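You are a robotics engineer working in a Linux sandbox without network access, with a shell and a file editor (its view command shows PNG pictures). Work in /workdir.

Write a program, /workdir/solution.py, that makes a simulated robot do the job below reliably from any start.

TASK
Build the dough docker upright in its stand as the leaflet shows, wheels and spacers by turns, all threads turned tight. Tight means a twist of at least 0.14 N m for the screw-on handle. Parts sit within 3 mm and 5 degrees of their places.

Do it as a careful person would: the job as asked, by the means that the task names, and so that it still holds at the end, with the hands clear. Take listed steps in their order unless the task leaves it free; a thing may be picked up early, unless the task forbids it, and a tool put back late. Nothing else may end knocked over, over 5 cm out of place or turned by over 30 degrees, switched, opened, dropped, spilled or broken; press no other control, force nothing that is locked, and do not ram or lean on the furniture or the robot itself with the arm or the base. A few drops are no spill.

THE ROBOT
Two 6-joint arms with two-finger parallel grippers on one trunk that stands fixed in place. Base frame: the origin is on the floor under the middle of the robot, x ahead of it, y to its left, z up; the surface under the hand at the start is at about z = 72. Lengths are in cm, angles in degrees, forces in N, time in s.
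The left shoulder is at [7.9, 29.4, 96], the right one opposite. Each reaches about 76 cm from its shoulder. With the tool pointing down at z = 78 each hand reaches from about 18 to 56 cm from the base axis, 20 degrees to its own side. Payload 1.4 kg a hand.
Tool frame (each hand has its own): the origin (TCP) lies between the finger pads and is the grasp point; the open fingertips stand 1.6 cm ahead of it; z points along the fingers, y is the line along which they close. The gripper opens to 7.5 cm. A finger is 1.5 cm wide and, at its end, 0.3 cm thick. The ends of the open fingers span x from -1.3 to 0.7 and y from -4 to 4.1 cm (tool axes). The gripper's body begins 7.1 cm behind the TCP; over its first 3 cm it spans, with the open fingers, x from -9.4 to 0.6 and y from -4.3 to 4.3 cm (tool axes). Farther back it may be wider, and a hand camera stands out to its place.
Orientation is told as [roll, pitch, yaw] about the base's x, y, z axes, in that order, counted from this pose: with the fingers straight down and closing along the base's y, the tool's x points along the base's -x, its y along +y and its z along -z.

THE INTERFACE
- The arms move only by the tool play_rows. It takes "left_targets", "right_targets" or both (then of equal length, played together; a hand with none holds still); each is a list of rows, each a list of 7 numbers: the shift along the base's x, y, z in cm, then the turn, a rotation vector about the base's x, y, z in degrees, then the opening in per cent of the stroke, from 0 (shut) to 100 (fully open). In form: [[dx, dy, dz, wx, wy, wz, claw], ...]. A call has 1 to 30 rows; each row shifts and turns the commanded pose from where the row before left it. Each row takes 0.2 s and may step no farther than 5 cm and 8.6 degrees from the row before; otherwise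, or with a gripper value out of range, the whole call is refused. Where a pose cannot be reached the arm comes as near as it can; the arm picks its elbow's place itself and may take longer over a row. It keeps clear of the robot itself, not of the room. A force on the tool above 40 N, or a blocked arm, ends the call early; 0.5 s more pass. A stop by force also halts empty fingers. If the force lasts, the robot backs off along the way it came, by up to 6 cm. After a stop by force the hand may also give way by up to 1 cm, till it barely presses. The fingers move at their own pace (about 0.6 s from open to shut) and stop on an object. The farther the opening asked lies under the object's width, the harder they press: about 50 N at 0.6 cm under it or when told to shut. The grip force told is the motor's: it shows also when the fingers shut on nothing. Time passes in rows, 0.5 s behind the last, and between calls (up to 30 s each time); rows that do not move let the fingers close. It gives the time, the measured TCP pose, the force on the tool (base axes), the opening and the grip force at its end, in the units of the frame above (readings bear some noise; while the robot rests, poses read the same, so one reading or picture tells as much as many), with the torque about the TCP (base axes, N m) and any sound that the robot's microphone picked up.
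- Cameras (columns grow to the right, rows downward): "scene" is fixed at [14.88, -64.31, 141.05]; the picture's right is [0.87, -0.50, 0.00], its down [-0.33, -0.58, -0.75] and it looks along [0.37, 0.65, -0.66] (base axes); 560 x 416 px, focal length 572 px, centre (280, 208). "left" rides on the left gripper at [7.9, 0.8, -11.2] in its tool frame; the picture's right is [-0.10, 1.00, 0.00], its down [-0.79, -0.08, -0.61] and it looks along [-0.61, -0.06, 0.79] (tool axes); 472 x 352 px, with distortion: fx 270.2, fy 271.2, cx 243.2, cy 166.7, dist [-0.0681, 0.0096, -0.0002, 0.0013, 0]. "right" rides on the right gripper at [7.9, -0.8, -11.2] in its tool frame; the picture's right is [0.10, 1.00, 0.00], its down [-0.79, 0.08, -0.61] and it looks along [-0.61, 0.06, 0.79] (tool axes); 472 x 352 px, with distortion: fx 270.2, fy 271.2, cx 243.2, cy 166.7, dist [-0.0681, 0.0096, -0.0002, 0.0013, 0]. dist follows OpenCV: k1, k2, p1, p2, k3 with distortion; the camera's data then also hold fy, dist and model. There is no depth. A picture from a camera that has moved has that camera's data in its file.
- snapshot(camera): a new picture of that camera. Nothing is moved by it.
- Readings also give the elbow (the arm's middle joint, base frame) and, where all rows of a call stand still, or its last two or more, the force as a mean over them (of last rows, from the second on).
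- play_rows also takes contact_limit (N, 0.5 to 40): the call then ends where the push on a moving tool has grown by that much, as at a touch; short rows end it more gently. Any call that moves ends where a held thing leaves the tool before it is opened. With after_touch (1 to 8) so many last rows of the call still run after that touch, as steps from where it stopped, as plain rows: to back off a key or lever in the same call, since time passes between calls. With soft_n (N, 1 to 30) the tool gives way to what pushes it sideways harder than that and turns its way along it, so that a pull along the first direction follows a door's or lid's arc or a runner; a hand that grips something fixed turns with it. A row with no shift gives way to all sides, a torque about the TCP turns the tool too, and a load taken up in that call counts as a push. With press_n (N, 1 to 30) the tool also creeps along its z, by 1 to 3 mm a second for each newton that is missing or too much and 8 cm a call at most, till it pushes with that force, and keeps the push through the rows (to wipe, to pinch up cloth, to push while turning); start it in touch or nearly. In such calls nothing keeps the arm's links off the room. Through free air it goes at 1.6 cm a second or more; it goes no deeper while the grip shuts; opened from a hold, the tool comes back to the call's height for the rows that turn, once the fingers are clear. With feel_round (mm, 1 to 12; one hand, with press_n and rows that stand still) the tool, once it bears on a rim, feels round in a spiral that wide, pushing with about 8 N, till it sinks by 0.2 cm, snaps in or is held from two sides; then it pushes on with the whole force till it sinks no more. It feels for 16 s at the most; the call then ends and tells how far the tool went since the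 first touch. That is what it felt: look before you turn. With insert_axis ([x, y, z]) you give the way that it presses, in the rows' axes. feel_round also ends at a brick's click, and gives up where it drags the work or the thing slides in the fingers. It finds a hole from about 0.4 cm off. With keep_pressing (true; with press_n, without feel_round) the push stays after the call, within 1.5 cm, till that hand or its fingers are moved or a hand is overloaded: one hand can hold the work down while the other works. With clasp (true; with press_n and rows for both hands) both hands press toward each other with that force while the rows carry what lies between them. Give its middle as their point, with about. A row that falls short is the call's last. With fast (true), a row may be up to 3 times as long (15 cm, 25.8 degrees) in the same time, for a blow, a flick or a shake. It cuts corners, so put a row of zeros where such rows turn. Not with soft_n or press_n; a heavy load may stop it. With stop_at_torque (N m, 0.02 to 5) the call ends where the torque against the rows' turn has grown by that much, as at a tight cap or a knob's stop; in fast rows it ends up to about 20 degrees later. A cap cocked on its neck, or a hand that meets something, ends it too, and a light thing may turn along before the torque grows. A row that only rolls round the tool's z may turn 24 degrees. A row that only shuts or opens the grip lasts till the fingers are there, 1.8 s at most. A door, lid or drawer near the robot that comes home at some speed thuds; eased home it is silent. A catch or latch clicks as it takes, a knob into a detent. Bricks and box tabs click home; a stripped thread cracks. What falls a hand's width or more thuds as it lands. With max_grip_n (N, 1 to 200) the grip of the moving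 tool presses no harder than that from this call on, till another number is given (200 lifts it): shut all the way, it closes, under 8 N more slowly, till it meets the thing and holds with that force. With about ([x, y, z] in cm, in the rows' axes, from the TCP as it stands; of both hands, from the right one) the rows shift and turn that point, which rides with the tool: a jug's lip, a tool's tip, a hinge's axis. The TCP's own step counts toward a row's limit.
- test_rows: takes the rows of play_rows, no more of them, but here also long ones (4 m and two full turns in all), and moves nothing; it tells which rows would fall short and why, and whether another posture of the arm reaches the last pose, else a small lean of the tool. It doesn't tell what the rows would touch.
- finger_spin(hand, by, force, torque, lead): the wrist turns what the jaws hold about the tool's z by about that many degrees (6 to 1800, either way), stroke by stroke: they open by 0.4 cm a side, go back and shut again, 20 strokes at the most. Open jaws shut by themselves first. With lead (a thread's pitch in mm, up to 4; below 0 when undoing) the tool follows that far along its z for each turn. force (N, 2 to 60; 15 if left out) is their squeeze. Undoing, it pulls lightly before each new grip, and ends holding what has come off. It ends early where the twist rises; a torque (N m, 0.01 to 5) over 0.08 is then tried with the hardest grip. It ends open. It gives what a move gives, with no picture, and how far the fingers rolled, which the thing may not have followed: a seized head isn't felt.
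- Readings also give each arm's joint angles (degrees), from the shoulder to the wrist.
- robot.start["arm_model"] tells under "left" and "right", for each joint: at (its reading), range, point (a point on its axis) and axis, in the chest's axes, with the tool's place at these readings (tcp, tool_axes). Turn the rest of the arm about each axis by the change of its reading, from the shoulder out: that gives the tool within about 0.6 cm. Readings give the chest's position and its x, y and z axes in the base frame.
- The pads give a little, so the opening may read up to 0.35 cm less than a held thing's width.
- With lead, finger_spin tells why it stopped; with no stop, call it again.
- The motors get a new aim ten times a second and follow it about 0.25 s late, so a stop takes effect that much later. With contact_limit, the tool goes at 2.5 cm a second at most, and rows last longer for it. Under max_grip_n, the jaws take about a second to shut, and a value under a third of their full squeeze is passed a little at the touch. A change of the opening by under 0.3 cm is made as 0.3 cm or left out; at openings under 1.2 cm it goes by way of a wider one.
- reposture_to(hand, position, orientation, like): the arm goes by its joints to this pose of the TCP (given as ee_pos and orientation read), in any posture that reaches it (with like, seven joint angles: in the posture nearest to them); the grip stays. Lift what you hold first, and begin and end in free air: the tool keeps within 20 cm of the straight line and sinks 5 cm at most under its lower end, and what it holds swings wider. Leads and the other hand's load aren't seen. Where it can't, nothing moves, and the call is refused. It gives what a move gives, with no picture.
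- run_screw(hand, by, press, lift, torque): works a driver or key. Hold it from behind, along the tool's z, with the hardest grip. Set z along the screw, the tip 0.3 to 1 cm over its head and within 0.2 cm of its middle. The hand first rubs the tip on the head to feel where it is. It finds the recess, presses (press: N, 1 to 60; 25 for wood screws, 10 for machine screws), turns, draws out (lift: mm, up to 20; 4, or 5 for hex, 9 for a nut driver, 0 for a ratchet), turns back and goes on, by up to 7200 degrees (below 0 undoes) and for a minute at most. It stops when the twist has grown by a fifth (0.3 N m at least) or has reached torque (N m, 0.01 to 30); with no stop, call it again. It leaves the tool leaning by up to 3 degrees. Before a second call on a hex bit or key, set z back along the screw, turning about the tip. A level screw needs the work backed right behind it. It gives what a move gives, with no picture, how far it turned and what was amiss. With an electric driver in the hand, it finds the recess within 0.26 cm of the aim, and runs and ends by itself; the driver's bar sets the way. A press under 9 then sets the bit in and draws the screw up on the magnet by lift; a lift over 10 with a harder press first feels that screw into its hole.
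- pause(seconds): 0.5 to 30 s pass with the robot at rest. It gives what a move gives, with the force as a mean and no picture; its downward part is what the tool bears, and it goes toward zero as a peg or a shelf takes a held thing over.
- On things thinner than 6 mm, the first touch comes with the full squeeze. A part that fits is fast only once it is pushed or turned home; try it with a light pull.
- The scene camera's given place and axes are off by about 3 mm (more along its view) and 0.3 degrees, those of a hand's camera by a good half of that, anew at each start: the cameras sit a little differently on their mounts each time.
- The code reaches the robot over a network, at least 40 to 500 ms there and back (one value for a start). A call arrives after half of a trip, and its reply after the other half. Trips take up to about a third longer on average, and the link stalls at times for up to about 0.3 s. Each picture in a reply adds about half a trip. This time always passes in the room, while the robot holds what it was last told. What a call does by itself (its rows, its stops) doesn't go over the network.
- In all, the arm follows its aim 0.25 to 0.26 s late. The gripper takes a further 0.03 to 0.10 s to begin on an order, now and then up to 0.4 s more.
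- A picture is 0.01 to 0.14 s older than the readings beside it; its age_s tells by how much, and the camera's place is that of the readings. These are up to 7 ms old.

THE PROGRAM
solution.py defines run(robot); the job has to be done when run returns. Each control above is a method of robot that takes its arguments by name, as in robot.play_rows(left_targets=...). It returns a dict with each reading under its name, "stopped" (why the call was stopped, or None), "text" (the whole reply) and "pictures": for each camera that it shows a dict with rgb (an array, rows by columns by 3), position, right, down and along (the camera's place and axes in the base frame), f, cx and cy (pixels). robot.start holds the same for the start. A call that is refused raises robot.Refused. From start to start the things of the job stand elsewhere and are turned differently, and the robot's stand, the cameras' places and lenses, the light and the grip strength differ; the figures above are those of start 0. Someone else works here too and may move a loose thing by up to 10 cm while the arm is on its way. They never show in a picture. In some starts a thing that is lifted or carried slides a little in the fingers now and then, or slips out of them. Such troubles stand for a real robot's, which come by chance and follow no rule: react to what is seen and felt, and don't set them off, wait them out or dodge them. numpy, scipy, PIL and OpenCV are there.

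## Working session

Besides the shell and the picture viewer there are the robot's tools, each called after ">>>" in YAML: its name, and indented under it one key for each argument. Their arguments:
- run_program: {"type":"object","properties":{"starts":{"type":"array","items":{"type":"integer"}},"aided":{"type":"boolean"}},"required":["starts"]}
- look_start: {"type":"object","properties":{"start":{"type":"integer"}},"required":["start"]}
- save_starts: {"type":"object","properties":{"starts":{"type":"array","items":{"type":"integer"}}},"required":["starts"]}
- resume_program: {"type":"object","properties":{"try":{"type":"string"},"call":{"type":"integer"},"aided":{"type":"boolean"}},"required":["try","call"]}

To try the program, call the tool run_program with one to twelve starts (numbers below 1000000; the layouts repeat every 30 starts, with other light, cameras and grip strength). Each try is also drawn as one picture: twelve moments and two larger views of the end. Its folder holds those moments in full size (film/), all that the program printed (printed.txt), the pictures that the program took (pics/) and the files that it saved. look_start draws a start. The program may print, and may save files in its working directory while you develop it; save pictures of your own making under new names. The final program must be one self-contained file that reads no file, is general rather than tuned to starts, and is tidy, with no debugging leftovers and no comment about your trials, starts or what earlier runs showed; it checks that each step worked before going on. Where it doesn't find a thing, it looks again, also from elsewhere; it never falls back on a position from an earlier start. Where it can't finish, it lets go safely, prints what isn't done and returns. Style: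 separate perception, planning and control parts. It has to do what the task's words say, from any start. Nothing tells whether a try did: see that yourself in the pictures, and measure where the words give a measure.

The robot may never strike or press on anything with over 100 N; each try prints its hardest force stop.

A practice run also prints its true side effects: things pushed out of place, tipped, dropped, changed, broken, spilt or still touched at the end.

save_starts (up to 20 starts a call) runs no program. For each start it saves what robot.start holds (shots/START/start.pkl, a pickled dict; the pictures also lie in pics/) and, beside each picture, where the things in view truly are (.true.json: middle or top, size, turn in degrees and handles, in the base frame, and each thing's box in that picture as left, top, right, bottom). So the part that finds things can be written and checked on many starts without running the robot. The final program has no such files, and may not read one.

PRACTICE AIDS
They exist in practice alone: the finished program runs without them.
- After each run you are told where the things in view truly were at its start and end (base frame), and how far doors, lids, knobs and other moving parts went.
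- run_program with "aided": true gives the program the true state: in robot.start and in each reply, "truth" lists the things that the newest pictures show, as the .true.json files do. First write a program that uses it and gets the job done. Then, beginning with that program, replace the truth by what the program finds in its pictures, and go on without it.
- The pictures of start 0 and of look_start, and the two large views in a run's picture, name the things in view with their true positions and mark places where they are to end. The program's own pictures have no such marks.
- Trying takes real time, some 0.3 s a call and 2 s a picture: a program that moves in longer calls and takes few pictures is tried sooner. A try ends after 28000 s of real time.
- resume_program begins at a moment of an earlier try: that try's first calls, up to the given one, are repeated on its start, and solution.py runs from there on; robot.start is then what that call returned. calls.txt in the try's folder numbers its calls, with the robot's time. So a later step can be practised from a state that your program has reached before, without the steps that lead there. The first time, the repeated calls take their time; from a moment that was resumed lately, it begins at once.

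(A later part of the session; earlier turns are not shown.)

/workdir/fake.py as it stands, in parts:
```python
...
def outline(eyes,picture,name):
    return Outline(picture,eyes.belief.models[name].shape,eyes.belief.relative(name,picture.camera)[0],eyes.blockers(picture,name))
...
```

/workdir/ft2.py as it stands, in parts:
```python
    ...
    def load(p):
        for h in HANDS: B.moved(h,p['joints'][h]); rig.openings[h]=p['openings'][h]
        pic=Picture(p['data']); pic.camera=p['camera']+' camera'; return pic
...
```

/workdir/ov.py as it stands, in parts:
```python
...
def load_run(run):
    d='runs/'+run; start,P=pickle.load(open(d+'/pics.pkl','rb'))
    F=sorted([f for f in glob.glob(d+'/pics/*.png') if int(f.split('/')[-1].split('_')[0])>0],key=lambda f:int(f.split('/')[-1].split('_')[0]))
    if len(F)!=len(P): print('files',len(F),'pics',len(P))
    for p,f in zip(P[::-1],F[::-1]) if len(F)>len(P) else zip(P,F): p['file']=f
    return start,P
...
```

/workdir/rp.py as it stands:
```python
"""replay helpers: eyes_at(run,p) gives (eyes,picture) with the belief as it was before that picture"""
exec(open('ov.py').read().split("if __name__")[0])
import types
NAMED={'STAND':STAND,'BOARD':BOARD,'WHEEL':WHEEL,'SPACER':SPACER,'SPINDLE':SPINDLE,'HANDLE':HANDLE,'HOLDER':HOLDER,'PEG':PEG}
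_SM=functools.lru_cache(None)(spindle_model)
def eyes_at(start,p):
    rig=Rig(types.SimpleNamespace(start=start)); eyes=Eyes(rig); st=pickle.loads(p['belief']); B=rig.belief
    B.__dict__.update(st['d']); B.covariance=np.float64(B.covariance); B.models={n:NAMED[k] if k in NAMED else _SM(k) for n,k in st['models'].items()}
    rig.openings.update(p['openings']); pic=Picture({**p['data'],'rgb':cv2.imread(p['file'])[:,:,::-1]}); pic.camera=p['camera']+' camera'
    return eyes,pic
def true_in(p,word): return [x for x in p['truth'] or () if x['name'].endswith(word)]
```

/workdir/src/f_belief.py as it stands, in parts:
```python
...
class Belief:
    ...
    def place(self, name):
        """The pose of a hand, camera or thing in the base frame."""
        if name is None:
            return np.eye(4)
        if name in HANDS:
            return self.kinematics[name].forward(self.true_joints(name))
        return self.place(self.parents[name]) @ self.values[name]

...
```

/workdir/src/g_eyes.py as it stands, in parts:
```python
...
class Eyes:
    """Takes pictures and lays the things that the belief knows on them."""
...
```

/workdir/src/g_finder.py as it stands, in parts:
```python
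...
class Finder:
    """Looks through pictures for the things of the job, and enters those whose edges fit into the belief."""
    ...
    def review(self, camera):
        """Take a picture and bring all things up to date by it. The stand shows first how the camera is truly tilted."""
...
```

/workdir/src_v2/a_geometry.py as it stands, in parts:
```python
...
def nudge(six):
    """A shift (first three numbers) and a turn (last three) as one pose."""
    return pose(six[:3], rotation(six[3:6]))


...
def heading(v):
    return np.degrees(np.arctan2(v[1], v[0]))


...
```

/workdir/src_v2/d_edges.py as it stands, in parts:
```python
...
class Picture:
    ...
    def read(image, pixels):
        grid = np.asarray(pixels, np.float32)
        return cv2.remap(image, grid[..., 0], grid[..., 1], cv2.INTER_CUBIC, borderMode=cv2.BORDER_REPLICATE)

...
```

```bash
cd /workdir; awk '$1>=30' runs/022_start37/log.txt | cut -c1-170 | head -90
```

```text
  30   82.2    see right right ok 0.92 len 224 share 1.00 surp 0 [-0.01  0.    0.02 -0.04 -0.08  0.01]
  30   82.2    see right stand ok 0.78 len 630 share 0.85 surp 2 [-0.39  0.28 -0.16  0.31  0.37  0.12]
  30   82.2    see right board 0 ok 0.96 len 71 share 0.12 surp 5 [-0.08  0.32  0.18 -0.07 -0.03 -0.16]
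  30   82.2    see right spindle ok 0.88 len 356 share 0.70 surp 2 [-0.02  0.04 -0.08  0.33 -0.08  1.  ]
  30   82.2    see right spacer 0 ok 0.90 len 97 share 1.00 surp 2 [0.05 0.01 0.06 0.03 0.08 0.03]
  30   82.2    see right spacer 1 ok 0.94 len 62 share 0.55 surp 3 [-0.06  0.12  0.29  0.15 -0.11  0.04]
  30   82.2    see right spacer 2 ok 0.89 len 146 share 1.00 surp 3 [ 0.02 -0.05 -0.08  0.77  0.09  0.04]
  30   82.2    see right handle ok 0.84/0.85 len 225 share 1.00 surp 2 [ 0.39  0.11 -0.02 -0.71 -4.97 -8.47]
  31   85.9   go visit right [ 29.86 -33.01 100.97] miss [-0.14 -0.02 -0.03] F [2.8 1.1 0.2] Tz 0.01 w 7.5
  31   85.9 MISSING {'board': 1}
  31   85.9 STEP spindle 0
  31   85.9 VIEWS spindle
  31   85.9 PICK spindle right cost 0.35 [ 34.64 -37.48  73.02] slope 0 tilt 20 
  32   89.2   go visit left [ 22.65  49.93 100.93] miss [-0.34 -0.07 -0.07] F [-1.1 -2.4 -1.6] Tz 0.02 w 7.5
  33   91.6   go visit right [ 34.6  -37.57  96.26] miss [-0.1  -0.11 -0.01] F [3.4 0.  1.1] Tz -0.03 w 5.0
  34   91.6    find stand [ 66.4 -26.8  73.2] 0.54 NO
  34   91.6    see right spindle ok 0.83 len 371 share 0.54 surp 4 [-0.19 -0.35 -0.03 -0.52  0.08  0.32]
  34   91.6    see right spacer 0 ok 0.94 len 111 share 1.00 surp 2 [ 0.02  0.04  0.1   0.09 -0.21  0.05]
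  34   91.6    see right spacer 1 ok 0.86 len 58 share 0.45 surp 1 [ 0.1  -0.03 -0.08  0.54 -0.73  0.08]
  34   91.6    see right handle ok 0.98 len 56 share 0.21 surp 0 [-0.03  0.02 -0.09  0.71  0.03 -0.16]
  35   95.3   go straight right [ 34.7  -37.28  94.88] miss [0.09 0.14 0.11] F [-0.7  0.1  1.2] Tz 0.02 w 5.0
  36   96.9   go straight right [ 34.56 -37.5   92.59] miss [-0.05 -0.08 -0.18] F [-1.5  1.1 -0.8] Tz 0.06 w 5.0
  37   96.9    see right spindle ok 0.88 len 630 share 0.77 surp 3 [-0.2  -0.08  0.09 -0.15  0.05  0.64]
  38   98.9   go straight right [ 34.56 -37.33  91.57] miss [ 0.    0.07 -0.01] F [-0.2 -0.7  1.1] Tz 0.05 w 5.0
  39  100.1   go trim right [ 34.4  -37.41  91.09] miss [-0.11 -0.09 -0.17] F [-2.3  0.4 -0.1] Tz 0.01 w 5.0
  40  101.2   go trim right [ 34.62 -37.39  91.2 ] miss [ 0.06  0.06 -0.07] F [ 2.3 -1.3 -0.3] Tz 0.02 w 5.0
  41  101.2    see right spindle ok 0.83 len 571 share 0.81 surp 8 [-0.1   0.07  0.18 -0.17  0.49  0.02]
  42  103.6   grip right True 0.89
  43  105.4   go straight right [ 34.6  -37.38  95.8 ] miss [-0.03  0.05 -0.3 ] F [-0.7 -1.  -4.7] Tz 0.03 w 0.86
  44  105.4    see right spindle ok 0.56/0.72 len 361 share 0.44 surp 7 [-2.63  0.3  -0.65  0.66 11.01 -5.53]
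  44  105.4 HELD spindle [-0.44  0.24  0.99  1.31 11.    0.11] [-1.31  0.36 -0.51  1.71 -1.61  3.04]
  44  105.4 PRESENT
  45  110.5   go visit right [38.06 -1.67 98.27] miss [ 0.33 -1.34 -0.67] F [ 1.9 -1.8 -1.2] Tz 0.01 w 0.88
  46  110.5    see right spindle NO 0.54/0.55 len 465 share 0.54 surp 4 [-0.33 -0.78  0.78 -2.27  1.92  0.8 ]
  47  117.4   go visit left [27.98 10.99 91.21] miss [-0.12 -0.07  0.14] F [-0.1  0.3  1.9] Tz -0.01 w 7.5
  48  117.4    see left left ok 0.92 len 225 share 1.00 surp 0 [-0.    0.    0.   -0.03  0.01  0.04]
  48  117.4    see left stand ok 0.83 len 626 share 1.00 surp 5 [ 0.28 -0.45  0.04 -0.16 -0.13 -0.02]
  48  117.4    see left board 0 ok 0.99 len 186 share 0.23 surp 1 [ 0.01  0.05 -0.04  0.11 -0.09 -0.09]
  48  117.4    find board [ 33.5 -26.   73. ] 0.91 ok
  48  117.4    see left spindle NO 0.38/0.64 len 292 share 0.66 surp 15 [ 0.41  0.48 -1.96  1.03 -4.15 -0.05]
  48  117.4    see left wheel 4 ok 0.79 len 532 share 1.00 surp 1 [ 0.06 -0.02 -0.03 -0.1   0.06 -0.09]
  48  117.4    see left spacer 2 ok 0.21/0.93 len 98 share 1.00 surp 5 [-0.22  1.63 -0.26 -2.82  1.89 -0.01]
  48  117.4    see left spacer 3 ok 0.14/0.93 len 87 share 1.00 surp 4 [ 1.1   1.06 -0.28 -1.46  0.24  0.01]
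  48  117.4    see left handle NO 0.11/0.00 len 46 share 0.37 surp 0 [ 0.03 -0.    0.03  0.04 -0.1  -0.04]
  49  122.9   go visit left [35.38  7.12 81.13] miss [ 0.17 -0.01 -0.06] F [-1.8  0.1  2.6] Tz 0.11 w 7.5
  50  122.9    see left stand ok 0.80 len 667 share 1.00 surp 8 [ 0.17 -0.5   0.44 -0.21 -0.4   0.3 ]
  50  122.9    see left spindle ok 0.57/0.60 len 177 share 0.28 surp 4 [ 0.57 -0.12 -0.57 -1.   -4.11  1.61]
  50  122.9 CORNER [ 1. -1.  0.] 1.6634540921102428 129.799415769188
  51  125.5   go straight right [42.92 -1.89 97.02] miss [ 1.25 -1.25  0.02] F [-5.5 -6.1 -4. ] Tz 0.01 w 0.89
  52  125.5    see left stand ok 0.80 len 667 share 1.00 surp 2 [-0.01 -0.03 -0.    0.27 -0.05  0.18]
  52  125.5    see left spindle ok 0.56/0.80 len 247 share 0.43 surp 20 [ 0.27 -0.43 -2.51 -1.87 -1.73 -0.23]
  52  125.5  OFF g [-0.32 -2.53 -1.12] tilt 8.5 yaw -0.9 [0.09 0.5  0.04]
  52  125.5  LOW gap [ 0.41 -2.49] depth 1.36
  53  128.0   go straight right [43.53 -1.58 97.83] miss [ 1.   -0.94 -0.21] F [-2.9 -3.7 -2. ] Tz -0.03 w 0.91
  54  128.0    see left stand ok 0.78 len 663 share 0.99 surp 2 [ 0.   -0.02 -0.    0.26 -0.07  0.14]
  54  128.0    see left spindle ok 0.73/0.74 len 253 share 0.46 surp 1 [ 0.29 -1.19 -0.3  -3.6  -0.59  2.84]
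  54  128.0  OFF g [-0.12 -2.99 -0.04] tilt 10.1 yaw -0.3 [0.04 0.14 0.04]
  54  128.0  LOW gap [ 0.2  -2.95] depth 0.31
  55  130.2   go trim right [43.4  -1.61 97.78] miss [ 0.96 -1.19 -0.18] F [-1.2 -3.9 -4.9] Tz 0.04 w 0.91
  56  131.4   go trim right [43.35 -1.54 97.76] miss [ 0.82 -1.08 -0.16] F [ 2.7 -0.4  0.8] Tz 0.0 w 0.91
  57  132.7   go trim right [43.29 -1.54 97.75] miss [ 0.77 -1.09 -0.16] F [-1.5 -3.3 -2.7] Tz 0.03 w 0.92
  58  132.7    see left stand ok 0.78 len 657 share 0.98 surp 1 [-0.01 -0.03  0.    0.19 -0.01  0.11]
  58  132.7    see left spindle ok 0.63/0.67 len 252 share 0.46 surp 1 [ 0.57 -0.76 -0.03 -2.3  -2.45  0.26]
  58  132.7  OFF g [-0.13 -3.03 -0.02] tilt 8.1 yaw 0.3 [0.05 0.15 0.04]
  58  132.7  LOW gap [ 0.19 -2.97] depth 0.24
  59  134.8   go trim right [43.07 -1.4  97.78] miss [ 1.01 -0.98 -0.15] F [-1.5 -3.4 -1.5] Tz 0.02 w 0.92
  60  136.0   go trim right [43.07 -1.4  97.78] miss [ 0.99 -0.99 -0.1 ] F [ 5.6 -0.7  2. ] Tz 0.07 w 0.92
  61  137.2   go trim right [42.99 -1.42 97.49] miss [ 0.83 -1.   -0.36] F [8.7 0.3 2.9] Tz 0.07 w 0.94
  62  137.2    see left stand ok 0.78 len 639 share 0.96 surp 1 [-0.03 -0.02 -0.    0.18 -0.02  0.05]
  62  137.2    see left spindle ok 0.61/0.67 len 246 share 0.42 surp 1 [ 0.58  0.21 -0.24  0.25 -1.98 -3.26]
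  62  137.2  OFF g [-0.05 -2.03 -0.51] tilt 7.7 yaw 0.5 [0.09 0.49 0.04]
  62  137.2  LOW gap [ 0.1  -1.96] depth 0.73
  63  139.6   go trim right [43.08 -1.37 97.48] miss [ 0.44 -0.61 -0.42] F [-3.6 -5.4 -5.9] Tz 0.13 w 0.9
  64  139.6    see left stand ok 0.79 len 637 share 0.95 surp 1 [-0.   -0.02 -0.01  0.15 -0.02  0.05]
  64  139.6    see left spindle ok 0.66/0.68 len 253 share 0.44 surp 1 [-0.41 -0.91  0.21 -2.75  1.6  -0.45]
  64  139.6  OFF g [-0.01 -2.11 -0.38] tilt 8.0 yaw 0.4 [0.07 0.39 0.04]
  64  139.6  LOW gap [ 0.07 -2.05] depth 0.61
  64  139.6 SAY ] @ a[:3, :3].T))
                                          ~~~~~~~~~~~~~~~^^^^^^^^^^^^^^^^^^^^^^^^^
  File "solution.py", line 30, in rotation_vector
    return Rotation.from_matrix(matrix[:3, :3]).as_rotvec(degrees=True)
           ~~~~~~~~~~~~~~~~~~~~^^^^^^^^^^^^^^^^
  File "scipy/spatial/transform/_rotation.pyx", line 1159, in scipy.spatial.transform._rotation.Rotation.from_matrix
    u, s, vh = gufunc(a, signature=signature)
               ~~~~~~^^^^^^^^^^^^^^^^^^^^^^^^
    raise LinAlgError("SVD did not converge")
numpy.linalg.LinAlgError: SVD did not converge
  64  139.6 SAY END t 139.6 cpu 28
```

View /workdir/runs/022_start37/film.png

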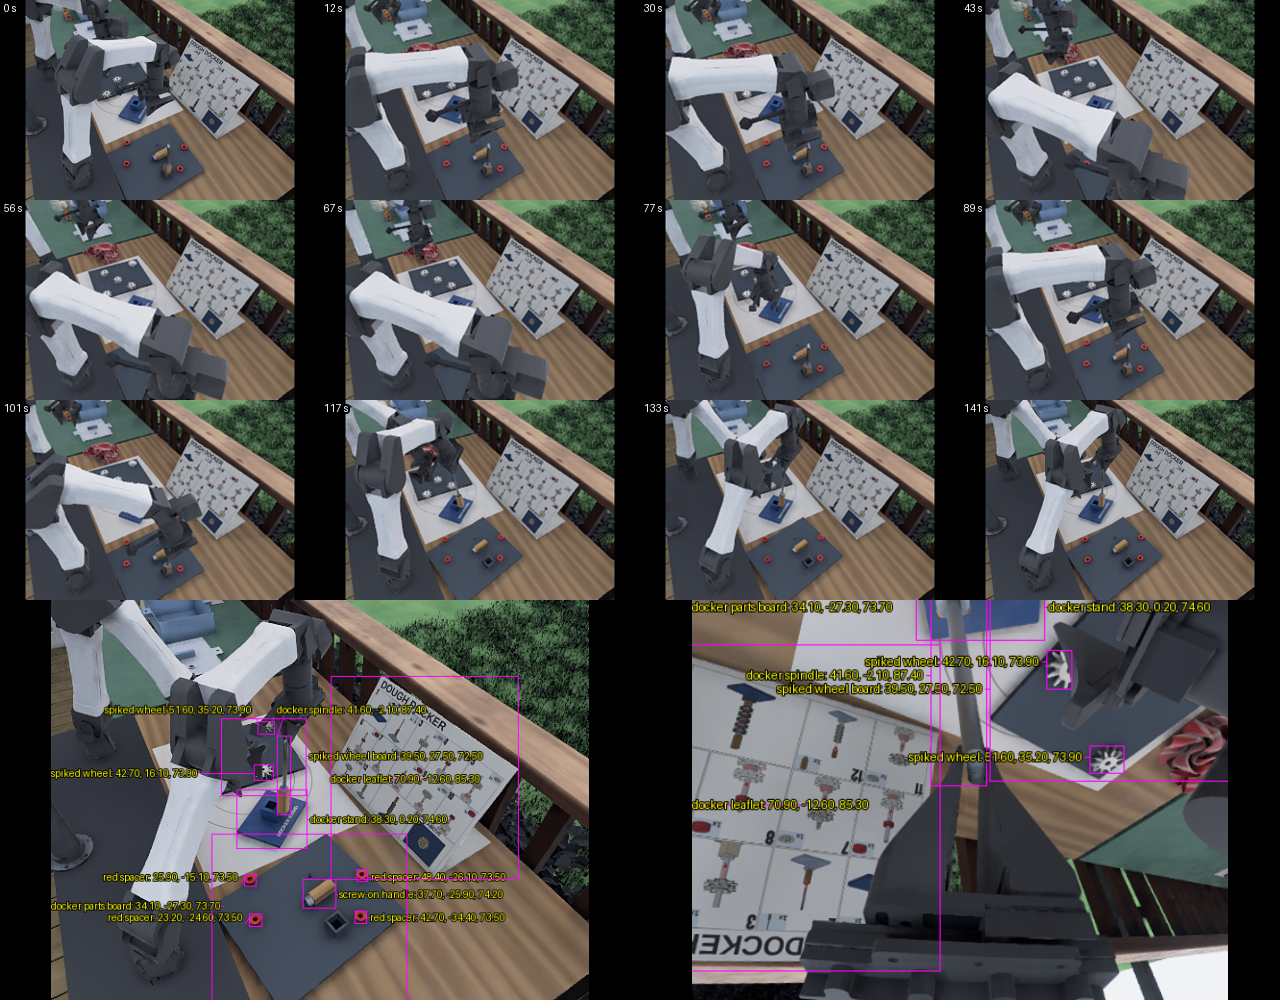

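```bash
cd /workdir && cat > tr.py <<'E'
import pickle,sys
start,P=pickle.load(open(f'/workdir/runs/{sys.argv[1]}/pics.pkl','rb')); lo,hi=int(sys.argv[2]),int(sys.argv[3]); last=None
for p in P:
    if lo<=p['n']<=hi and p['truth']:
        t=' '.join('%s %s y%d t%d;'%(x['name'].split()[-1],x['centre'],x['yaw'],x['tilt']) for x in p['truth'] if any(w in x['name'] for w in sys.argv[4:]))
        if t!=last: print(p['n'],p['camera'],t)
        last=t
E
python3 tr.py 022_start37 34 52 spindle parts; python3 ov.py 022_start37 41 44 46 50
```

```text
34 right spindle [34.8, -37.2, 83.9] y-88 t0; board [32.6, -30.2, 73.7] y-88 t0;
44 right spindle [34.7, -37.2, 85.3] y-86 t1; board [32.6, -30.2, 73.7] y-88 t0;
46 right spindle [38.9, -2.4, 87.7] y-48 t6; board [34.1, -27.3, 73.7] y-81 t0;
48 left spindle [39.0, -2.4, 87.7] y-48 t6; board [34.1, -27.3, 73.7] y-81 t0;
50 left spindle [39.0, -2.3, 87.7] y-48 t6; board [34.1, -27.3, 73.7] y-81 t0;
52 left spindle [41.5, -2.4, 86.6] y-48 t8; board [34.1, -27.3, 73.7] y-81 t0;
```

View /workdir/v/a.png

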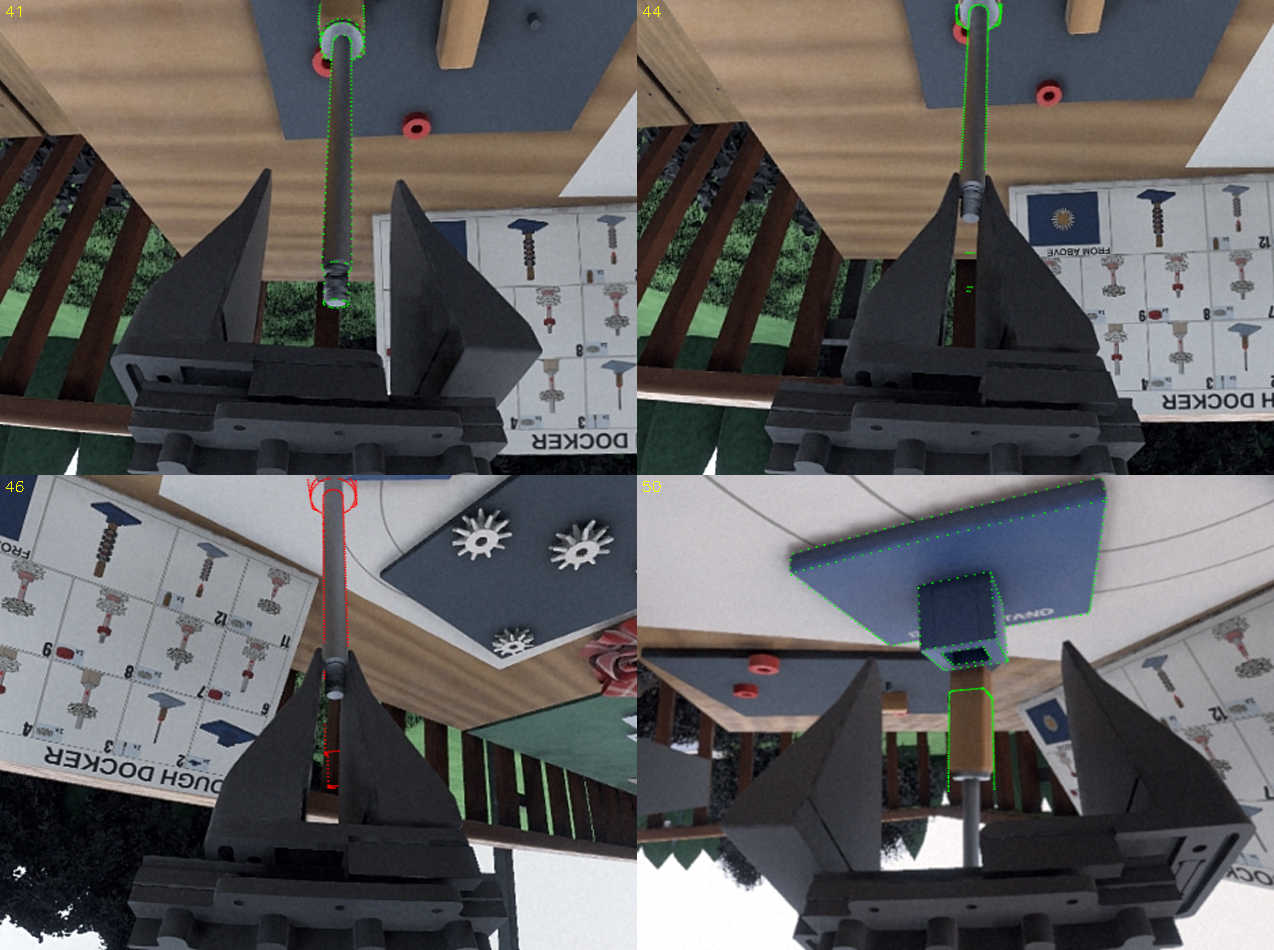

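```bash
cd /workdir && grep -h "MISSING" runs/022_*/log.txt runs/021_*/log.txt; grep "find board" runs/022_start37/log.txt; python3 ov.py 022_start37 8 10 12 28 r >/dev/null 2>&1 || python3 -c "
import pickle
s,P=pickle.load(open('runs/022_start37/pics.pkl','rb')); print([(p['n'],p['camera']) for p in P[:12]])"; grep "LOW\|CORNER" runs/022_start32/log.txt | cut -c1-100
```

```text
  30   88.2 MISSING {'handle': 1}
  30   69.3 MISSING {'spacer': 1}
  30   72.7 MISSING {}
  31   85.9 MISSING {'board': 1}
  29   80.2 MISSING {'wheel': 1}
  30   73.2 MISSING {}
  30   68.5 MISSING {}
  30   85.1 MISSING {'wheel': 1}
  30   71.6 MISSING {}
  30   69.9 MISSING {}
   7   15.7    find board [32.5 28.  73. ] 0.91 ok
   7   15.7    find board [ 33.5 -24.   73. ] 0.72 NO
   9   24.7    find board [ 35.  -27.5  73. ] 0.74 NO
  11   30.1    find board [ 35.  -27.5  73. ] 0.80 NO
  48  117.4    find board [ 33.5 -26.   73. ] 0.91 ok
[(7, 'right'), (9, 'right'), (11, 'right'), (15, 'left'), (17, 'left'), (20, 'left'), (23, 'left'), (25, 'left'), (28, 'right'), (30, 'right'), (34, 'right'), (37, 'right')]
  46   92.8 CORNER [-1.  1.  0.] 1.8025528093120404 -34.87338181916567
  48   94.5  LOW gap [0.14 0.04] depth -0.93
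  50   95.8  LOW gap [0.63 0.25] depth -0.42
  53   97.9  LOW gap [0.76 0.65] depth 0.10
  54   97.9  LOW gap [0.78 0.63] depth 0.10
  56   99.6  LOW gap [ 0.16 -0.2 ] depth 0.19
  58  104.3  LOW gap [ 0.12 -0.08] depth 1.34
  59  106.2 CORNER [-1. -1.  0.] 1.9967207501603292 55.1240452993581
  61  107.5  LOW gap [0.35 0.35] depth -0.83
  63  108.7  LOW gap [0.68 0.64] depth -0.40
  67  111.7  LOW gap [0.7 0.6] depth 0.07
  68  111.7  LOW gap [0.71 0.61] depth 0.07
  70  113.4  LOW gap [0.16 0.26] depth 0.09
  72  118.3  LOW gap [-0.18 -0.59] depth -0.16
  73  120.2 CORNER [1. 1. 0.] inf -124.8759547006419
  73  120.2 CORNER [ 1. -1.  0.] inf 145.12661818083427
```

```bash
cd /workdir && for s in 6 1 32 35 40; do echo == $s; grep "LOW\|CORNER" runs/022_start$s/log.txt | sed 's/.*LOW gap//; s/.*CORNER.*/@/; s/depth//' | tr '\n' ' ' | tr '@' '\n' | sed 's/  */ /g'; echo; done; awk '$1>=63 && $1<=72' runs/022_start32/log.txt | cut -c1-150; python3 ov.py 022_start37 9 11 28 30 r
```

```text
== 6

 [0.6 0.21] -1.17 [0.77 0.48] -0.39 [0.83 0.69] 0.01 [0.6 0.68] 0.12 [0.14 0.15] 0.21 [0.08 0.01] 1.44 
 [0.31 0.23] -0.91 [0.58 0.53] -0.35 [0.75 0.54] -0.01 [0.85 0.69] 0.01 [-0.12 -0.06] 0.07 [0.11 0.09] 1.43 
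 [0.52 0.6 ] -1.14 [0.89 0.69] -0.46 [0.48 0.56] -0.05 [0.57 0.73] 0.13 [-0.28 0.1 ] 0.23 [-0.32 0.03] 1.16 
 [0.2 0.53] -1.40 [-0.06 0.32] -1.09 [0.53 0.79] 0.15 [0.52 0.79] 0.15 [-0.04 0.75] 0.24 [-0.37 0.04] 1.31 
== 1

 [0.15 0.28] -0.97 [0.84 0.45] -0.29 [0.76 0.83] -0.15 [0.6 0.58] 0.16 [0.32 0.18] 0.02 [0.19 0.04] 1.22 
 [0.28 0.31] -1.04 [0.84 0.37] -0.26 [0.46 0.87] -0.09 [0.58 0.83] 0.07 [0.11 0.03] 0.28 [ 0.36 -0.07] 1.55 
 [0.59 0.39] -1.13 [0.3 0.75] -0.63 [0.61 0.67] 0.05 [0.74 0.61] 0.14 [0.33 0.12] 0.17 [-0.27 0.11] 1.17 
 
== 32

 [0.14 0.04] -0.93 [0.63 0.25] -0.42 [0.76 0.65] 0.10 [0.78 0.63] 0.10 [ 0.16 -0.2 ] 0.19 [ 0.12 -0.08] 1.34 
 [0.35 0.35] -0.83 [0.68 0.64] -0.40 [0.7 0.6] 0.07 [0.71 0.61] 0.07 [0.16 0.26] 0.09 [-0.18 -0.59] -0.16 
 
 
== 35

 [-0.06 0.49] -1.17 [0.41 0.51] -0.45 [0.62 0.7 ] 0.05 [0.61 0.69] 0.08 [0.66 0.59] 0.12 [0.09 0.03] 1.47 
 [0.4 0.75] -1.15 [0.69 0.43] -0.32 [0.69 0.76] 0.05 [0.73 0.79] 0.09 [0.27 0.23] 0.18 [-0.03 0.02] 1.29 
 [0.76 0.73] -1.13 [0.51 0.1 ] -0.39 [0.82 0.72] 0.02 [0.71 0.6 ] 0.08 [0.39 0.08] 0.12 [ 0.22 -0.07] 1.34 
 
== 40

 [0.46 0.29] -1.05 [0.58 0.59] -0.20 [0.6 0.65] -0.03 [0.74 0.76] 0.11 [0.02 0.14] 0.33 [-0.04 0.13] 1.39 
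 [-0.09 0.31] -1.02 [0.18 0.44] -0.14 [0.6 0.51] 0.00 [0.87 0.68] 0.04 [0.03 0.03] 0.19 [ 0.02 -0. ] 1.35 
 [1.08 0.35] -0.94 [0.15 0.64] -0.22 [0.64 0.7 ] -0.01 [0.73 0.58] 0.22 [ 0.11 -0.09] 0.28 [ 0.1 -0.12] 1.28 
 
  63  108.7    see left stand ok 0.70/0.71 len 709 share 0.95 surp 0 [-0.   -0.03  0.    0.11 -0.04  0.12]
  63  108.7    see left spindle ok 0.81 len 273 share 0.43 surp 2 [ 0.08  0.19 -0.02  0.17 -0.03 -3.34]
  63  108.7  OFF g [0.6  0.55 0.8 ] tilt 13.9 yaw -1.1 [0.06 0.08 0.03]
  63  108.7  LOW gap [0.68 0.64] depth -0.40
  64  110.0   go trim right [35.53  4.95 94.85] miss [-0.09 -0.08 -0.3 ] F [-2.2 -1.7  0.4] Tz -0.01 w 0.9
  65  110.8   go trim right [35.52  5.01 95.  ] miss [-0.01  0.05 -0.14] F [-2.2 -1.2 -3.8] Tz 0.06 w 0.9
  66  111.7   go trim right [35.69  5.01 95.09] miss [ 0.11  0.04 -0.05] F [ 0.5  0.6 -2.8] Tz 0.0 w 0.9
  67  111.7    see left stand ok 0.71/0.71 len 667 share 0.89 surp 1 [-0.06 -0.05 -0.    0.11 -0.15  0.15]
  67  111.7    see left spindle ok 0.79 len 313 share 0.50 surp 1 [ 0.    0.03 -0.02 -0.2   0.04 -2.25]
  67  111.7  OFF g [0.62 0.51 0.33] tilt 13.7 yaw -1.1 [0.05 0.08 0.02]
  67  111.7  LOW gap [0.7 0.6] depth 0.07
  68  111.7    see left stand ok 0.72/0.72 len 667 share 0.89 surp 1 [-0.02 -0.03 -0.01  0.13 -0.13  0.13]
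  68  111.7    see left spindle ok 0.80 len 311 share 0.49 surp 0 [ 0.01  0.02  0.   -0.09  0.01 -2.75]
  68  111.7  OFF g [0.63 0.52 0.33] tilt 13.6 yaw -1.1 [0.05 0.07 0.02]
  68  111.7  LOW gap [0.71 0.61] depth 0.07
  69  113.4   go trim right [35.67  4.59 95.12] miss [-0.09  0.25  0.17] F [ 0.5  0.9 -0.8] Tz 0.08 w 0.9
  70  113.4    see left stand ok 0.73/0.73 len 676 share 0.91 surp 1 [-0.04 -0.05 -0.01  0.07 -0.15  0.19]
  70  113.4    see left spindle ok 0.80 len 307 share 0.50 surp 3 [ 0.2   0.24 -0.04  0.37 -0.43 -3.55]
  70  113.4  OFF g [0.11 0.16 0.28] tilt 12.8 yaw -1.8 [0.07 0.1  0.02]
  70  113.4  LOW gap [0.16 0.26] depth 0.09
  71  118.3   go enter right [34.7   7.66 95.4 ] miss [ 0.17 -0.25  1.46] F [-3.9 -3.8  2.4] Tz 0.02 w 0.9
  72  118.3    see left stand ok 0.73/0.73 len 668 share 0.89 surp 0 [-0.04 -0.05 -0.01 -0.   -0.13  0.29]
  72  118.3    see left spindle ok 0.84 len 306 share 0.49 surp 1 [-0.29 -0.01  0.1  -0.14  0.74 -2.1 ]
  72  118.3  OFF g [-0.22 -0.65  0.17] tilt 1.0 yaw -0.4 [0.06 0.08 0.03]
  72  118.3  LOW gap [-0.18 -0.59] depth -0.16
```

View /workdir/v/a.png

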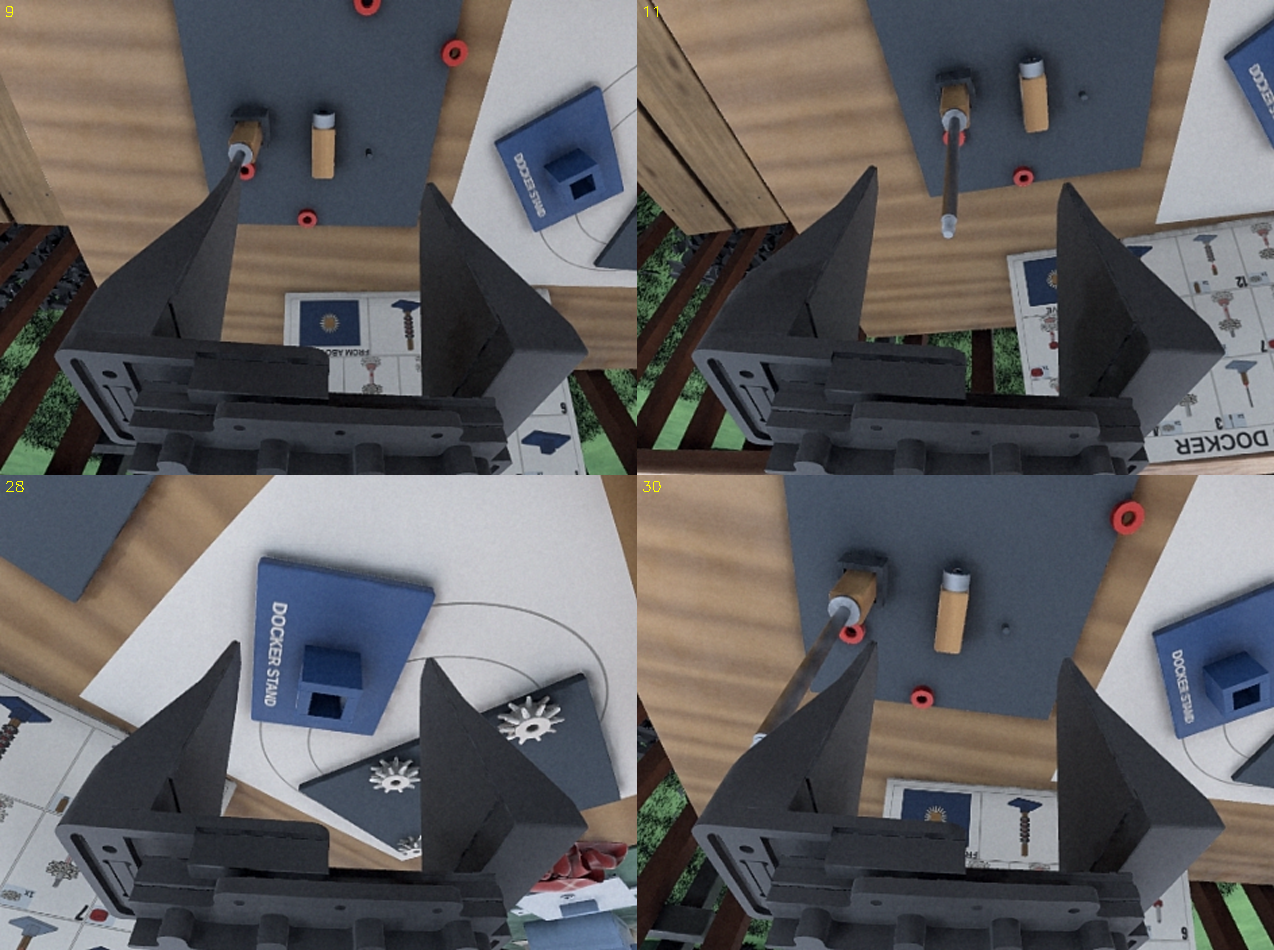

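```bash
cd /workdir && cat > t3.py <<'E'
exec(open('rp.py').read())
st,P=load_run('022_start37')
f=Eyes.match
def g(self,pic,name):
    m=f(self,pic,name)
    if 'board' in name: p=self.belief.place(name); q=p@nudge(m.nudge); print('  ',name,p[:3,3],'%.0f'%heading(p[:3,0]),'->',q[:3,3],'%.1f'%heading(q[:3,0]),'sup %.2f surp %.1f share %.2f len %d'%(m.support,m.surprise,m.outline.share,m.outline.length))
    return m
Eyes.match=g
for p in P:
    if p['n'] in(7,9,11,30):
        eyes,pic=eyes_at(st,p); F=Finder(eyes); eyes.snap=lambda c:pic; print(p['n']); F.review(p['camera'])
E
python3 t3.py
```

```text
7
   board 0 [32.5 28.  72. ] 88 -> [33.46 32.37 71.82] 90.1 sup 0.70 surp 5.2 share 0.46 len 243
   board 0 [32.5 28.  72. ] 178 -> [35.96 29.41 72.55] -179.9 sup 0.94 surp 8.5 share 0.54 len 286
   board 1 [ 33.5 -24.   72. ] 4 -> [ 32.38 -24.95  72.61] 3.2 sup 0.77 surp 10.9 share 0.53 len 412
   board 1 [ 33.5 -24.   72. ] 94 -> [ 35.23 -27.25  72.37] 93.3 sup 0.88 surp 11.3 share 0.46 len 356
   board 1 [39.5  8.5 72. ] 88 -> [43.82  5.44 72.06] 93.1 sup 0.47 surp 9.9 share 0.61 len 364
   board 1 [39.5  8.5 72. ] 178 -> [43.17  2.89 71.88] -176.6 sup 0.49 surp 24.3 share 0.73 len 445
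   board 1 [34.5 11.  72. ] 120 -> [34.07 14.15 72.03] 125.1 sup 0.19 surp 5.3 share 0.68 len 418
   board 1 [34.5 11.  72. ] -150 -> [38.   13.09 71.97] -140.3 sup 0.26 surp 14.6 share 0.49 len 279
   board 1 [ 37.  -10.5  72. ] 84 -> [ 37.55 -10.81  71.9 ] 82.2 sup 0.17 surp 0.9 share 0.68 len 484
   board 1 [ 37.  -10.5  72. ] 174 -> [ 40.24 -13.66  72.23] 171.8 sup 0.18 surp 7.3 share 0.66 len 457
9
   board 0 [36.99 28.9  72.02] 178 -> [37.13 28.49 72.19] 177.6 sup 0.98 surp 5.0 share 0.15 len 82
   board 1 [ 35.  -27.5  72. ] 92 -> [ 35.23 -26.6   71.36] 94.1 sup 0.82 surp 21.0 share 0.64 len 472
   board 1 [ 35.  -27.5  72. ] -178 -> [ 32.02 -29.06  72.22] -175.2 sup 0.96 surp 5.0 share 0.49 len 363
   board 1 [35. 11. 72.] 52 -> [36.15 12.55 72.01] 46.6 sup 0.36 surp 4.4 share 0.40 len 248
   board 1 [35. 11. 72.] 142 -> [33.93 13.63 72.  ] 138.2 sup 0.39 surp 3.6 share 0.31 len 172
   board 1 [38.5 -7.5 72. ] 120 -> [37.61 -9.03 71.78] 125.6 sup 0.11 surp 6.5 share 0.62 len 435
   board 1 [38.5 -7.5 72. ] -150 -> [34.48 -8.34 71.83] -142.2 sup 0.14 surp 16.0 share 0.56 len 404
11
   board 0 [36.47 29.46 72.02] 178 -> [36.47 29.46 72.02] 178.2 sup 0.00 surp 0.0 share 0.00 len 0
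   board 1 [ 35.  -27.5  72. ] 92 -> [ 35.45 -26.84  71.3 ] 93.5 sup 0.91 surp 27.3 share 0.59 len 424
   board 1 [ 35.  -27.5  72. ] -178 -> [ 32.18 -24.83  71.99] -177.0 sup 0.74 surp 11.4 share 0.45 len 328
30
   board 0 [39.29 27.84 72.04] 176 -> [39.34 27.52 72.22] 175.7 sup 0.96 surp 5.3 share 0.12 len 71
   board 1 [ 36. -29.  72.] 84 -> [ 35.14 -28.51  71.86] 90.5 sup 0.87 surp 12.2 share 0.47 len 394
   board 1 [ 36. -29.  72.] 174 -> [ 38.18 -30.43  72.13] -178.6 sup 0.78 surp 16.0 share 0.49 len 383
   board 1 [37.5  7.5 72. ] 60 -> [39.05 10.73 71.98] 53.6 sup 0.24 surp 7.5 share 0.38 len 211
   board 1 [37.5  7.5 72. ] 150 -> [38.17  8.65 72.03] 149.7 sup 0.17 surp 0.7 share 0.14 len 111
   board 1 [32.   3.5 72. ] 148 -> [34.91  8.18 71.94] 148.6 sup 0.19 surp 8.4 share 0.42 len 267
   board 1 [32.   3.5 72. ] -122 -> [28.01  3.84 72.03] -127.3 sup 0.13 surp 7.0 share 0.23 len 175
```

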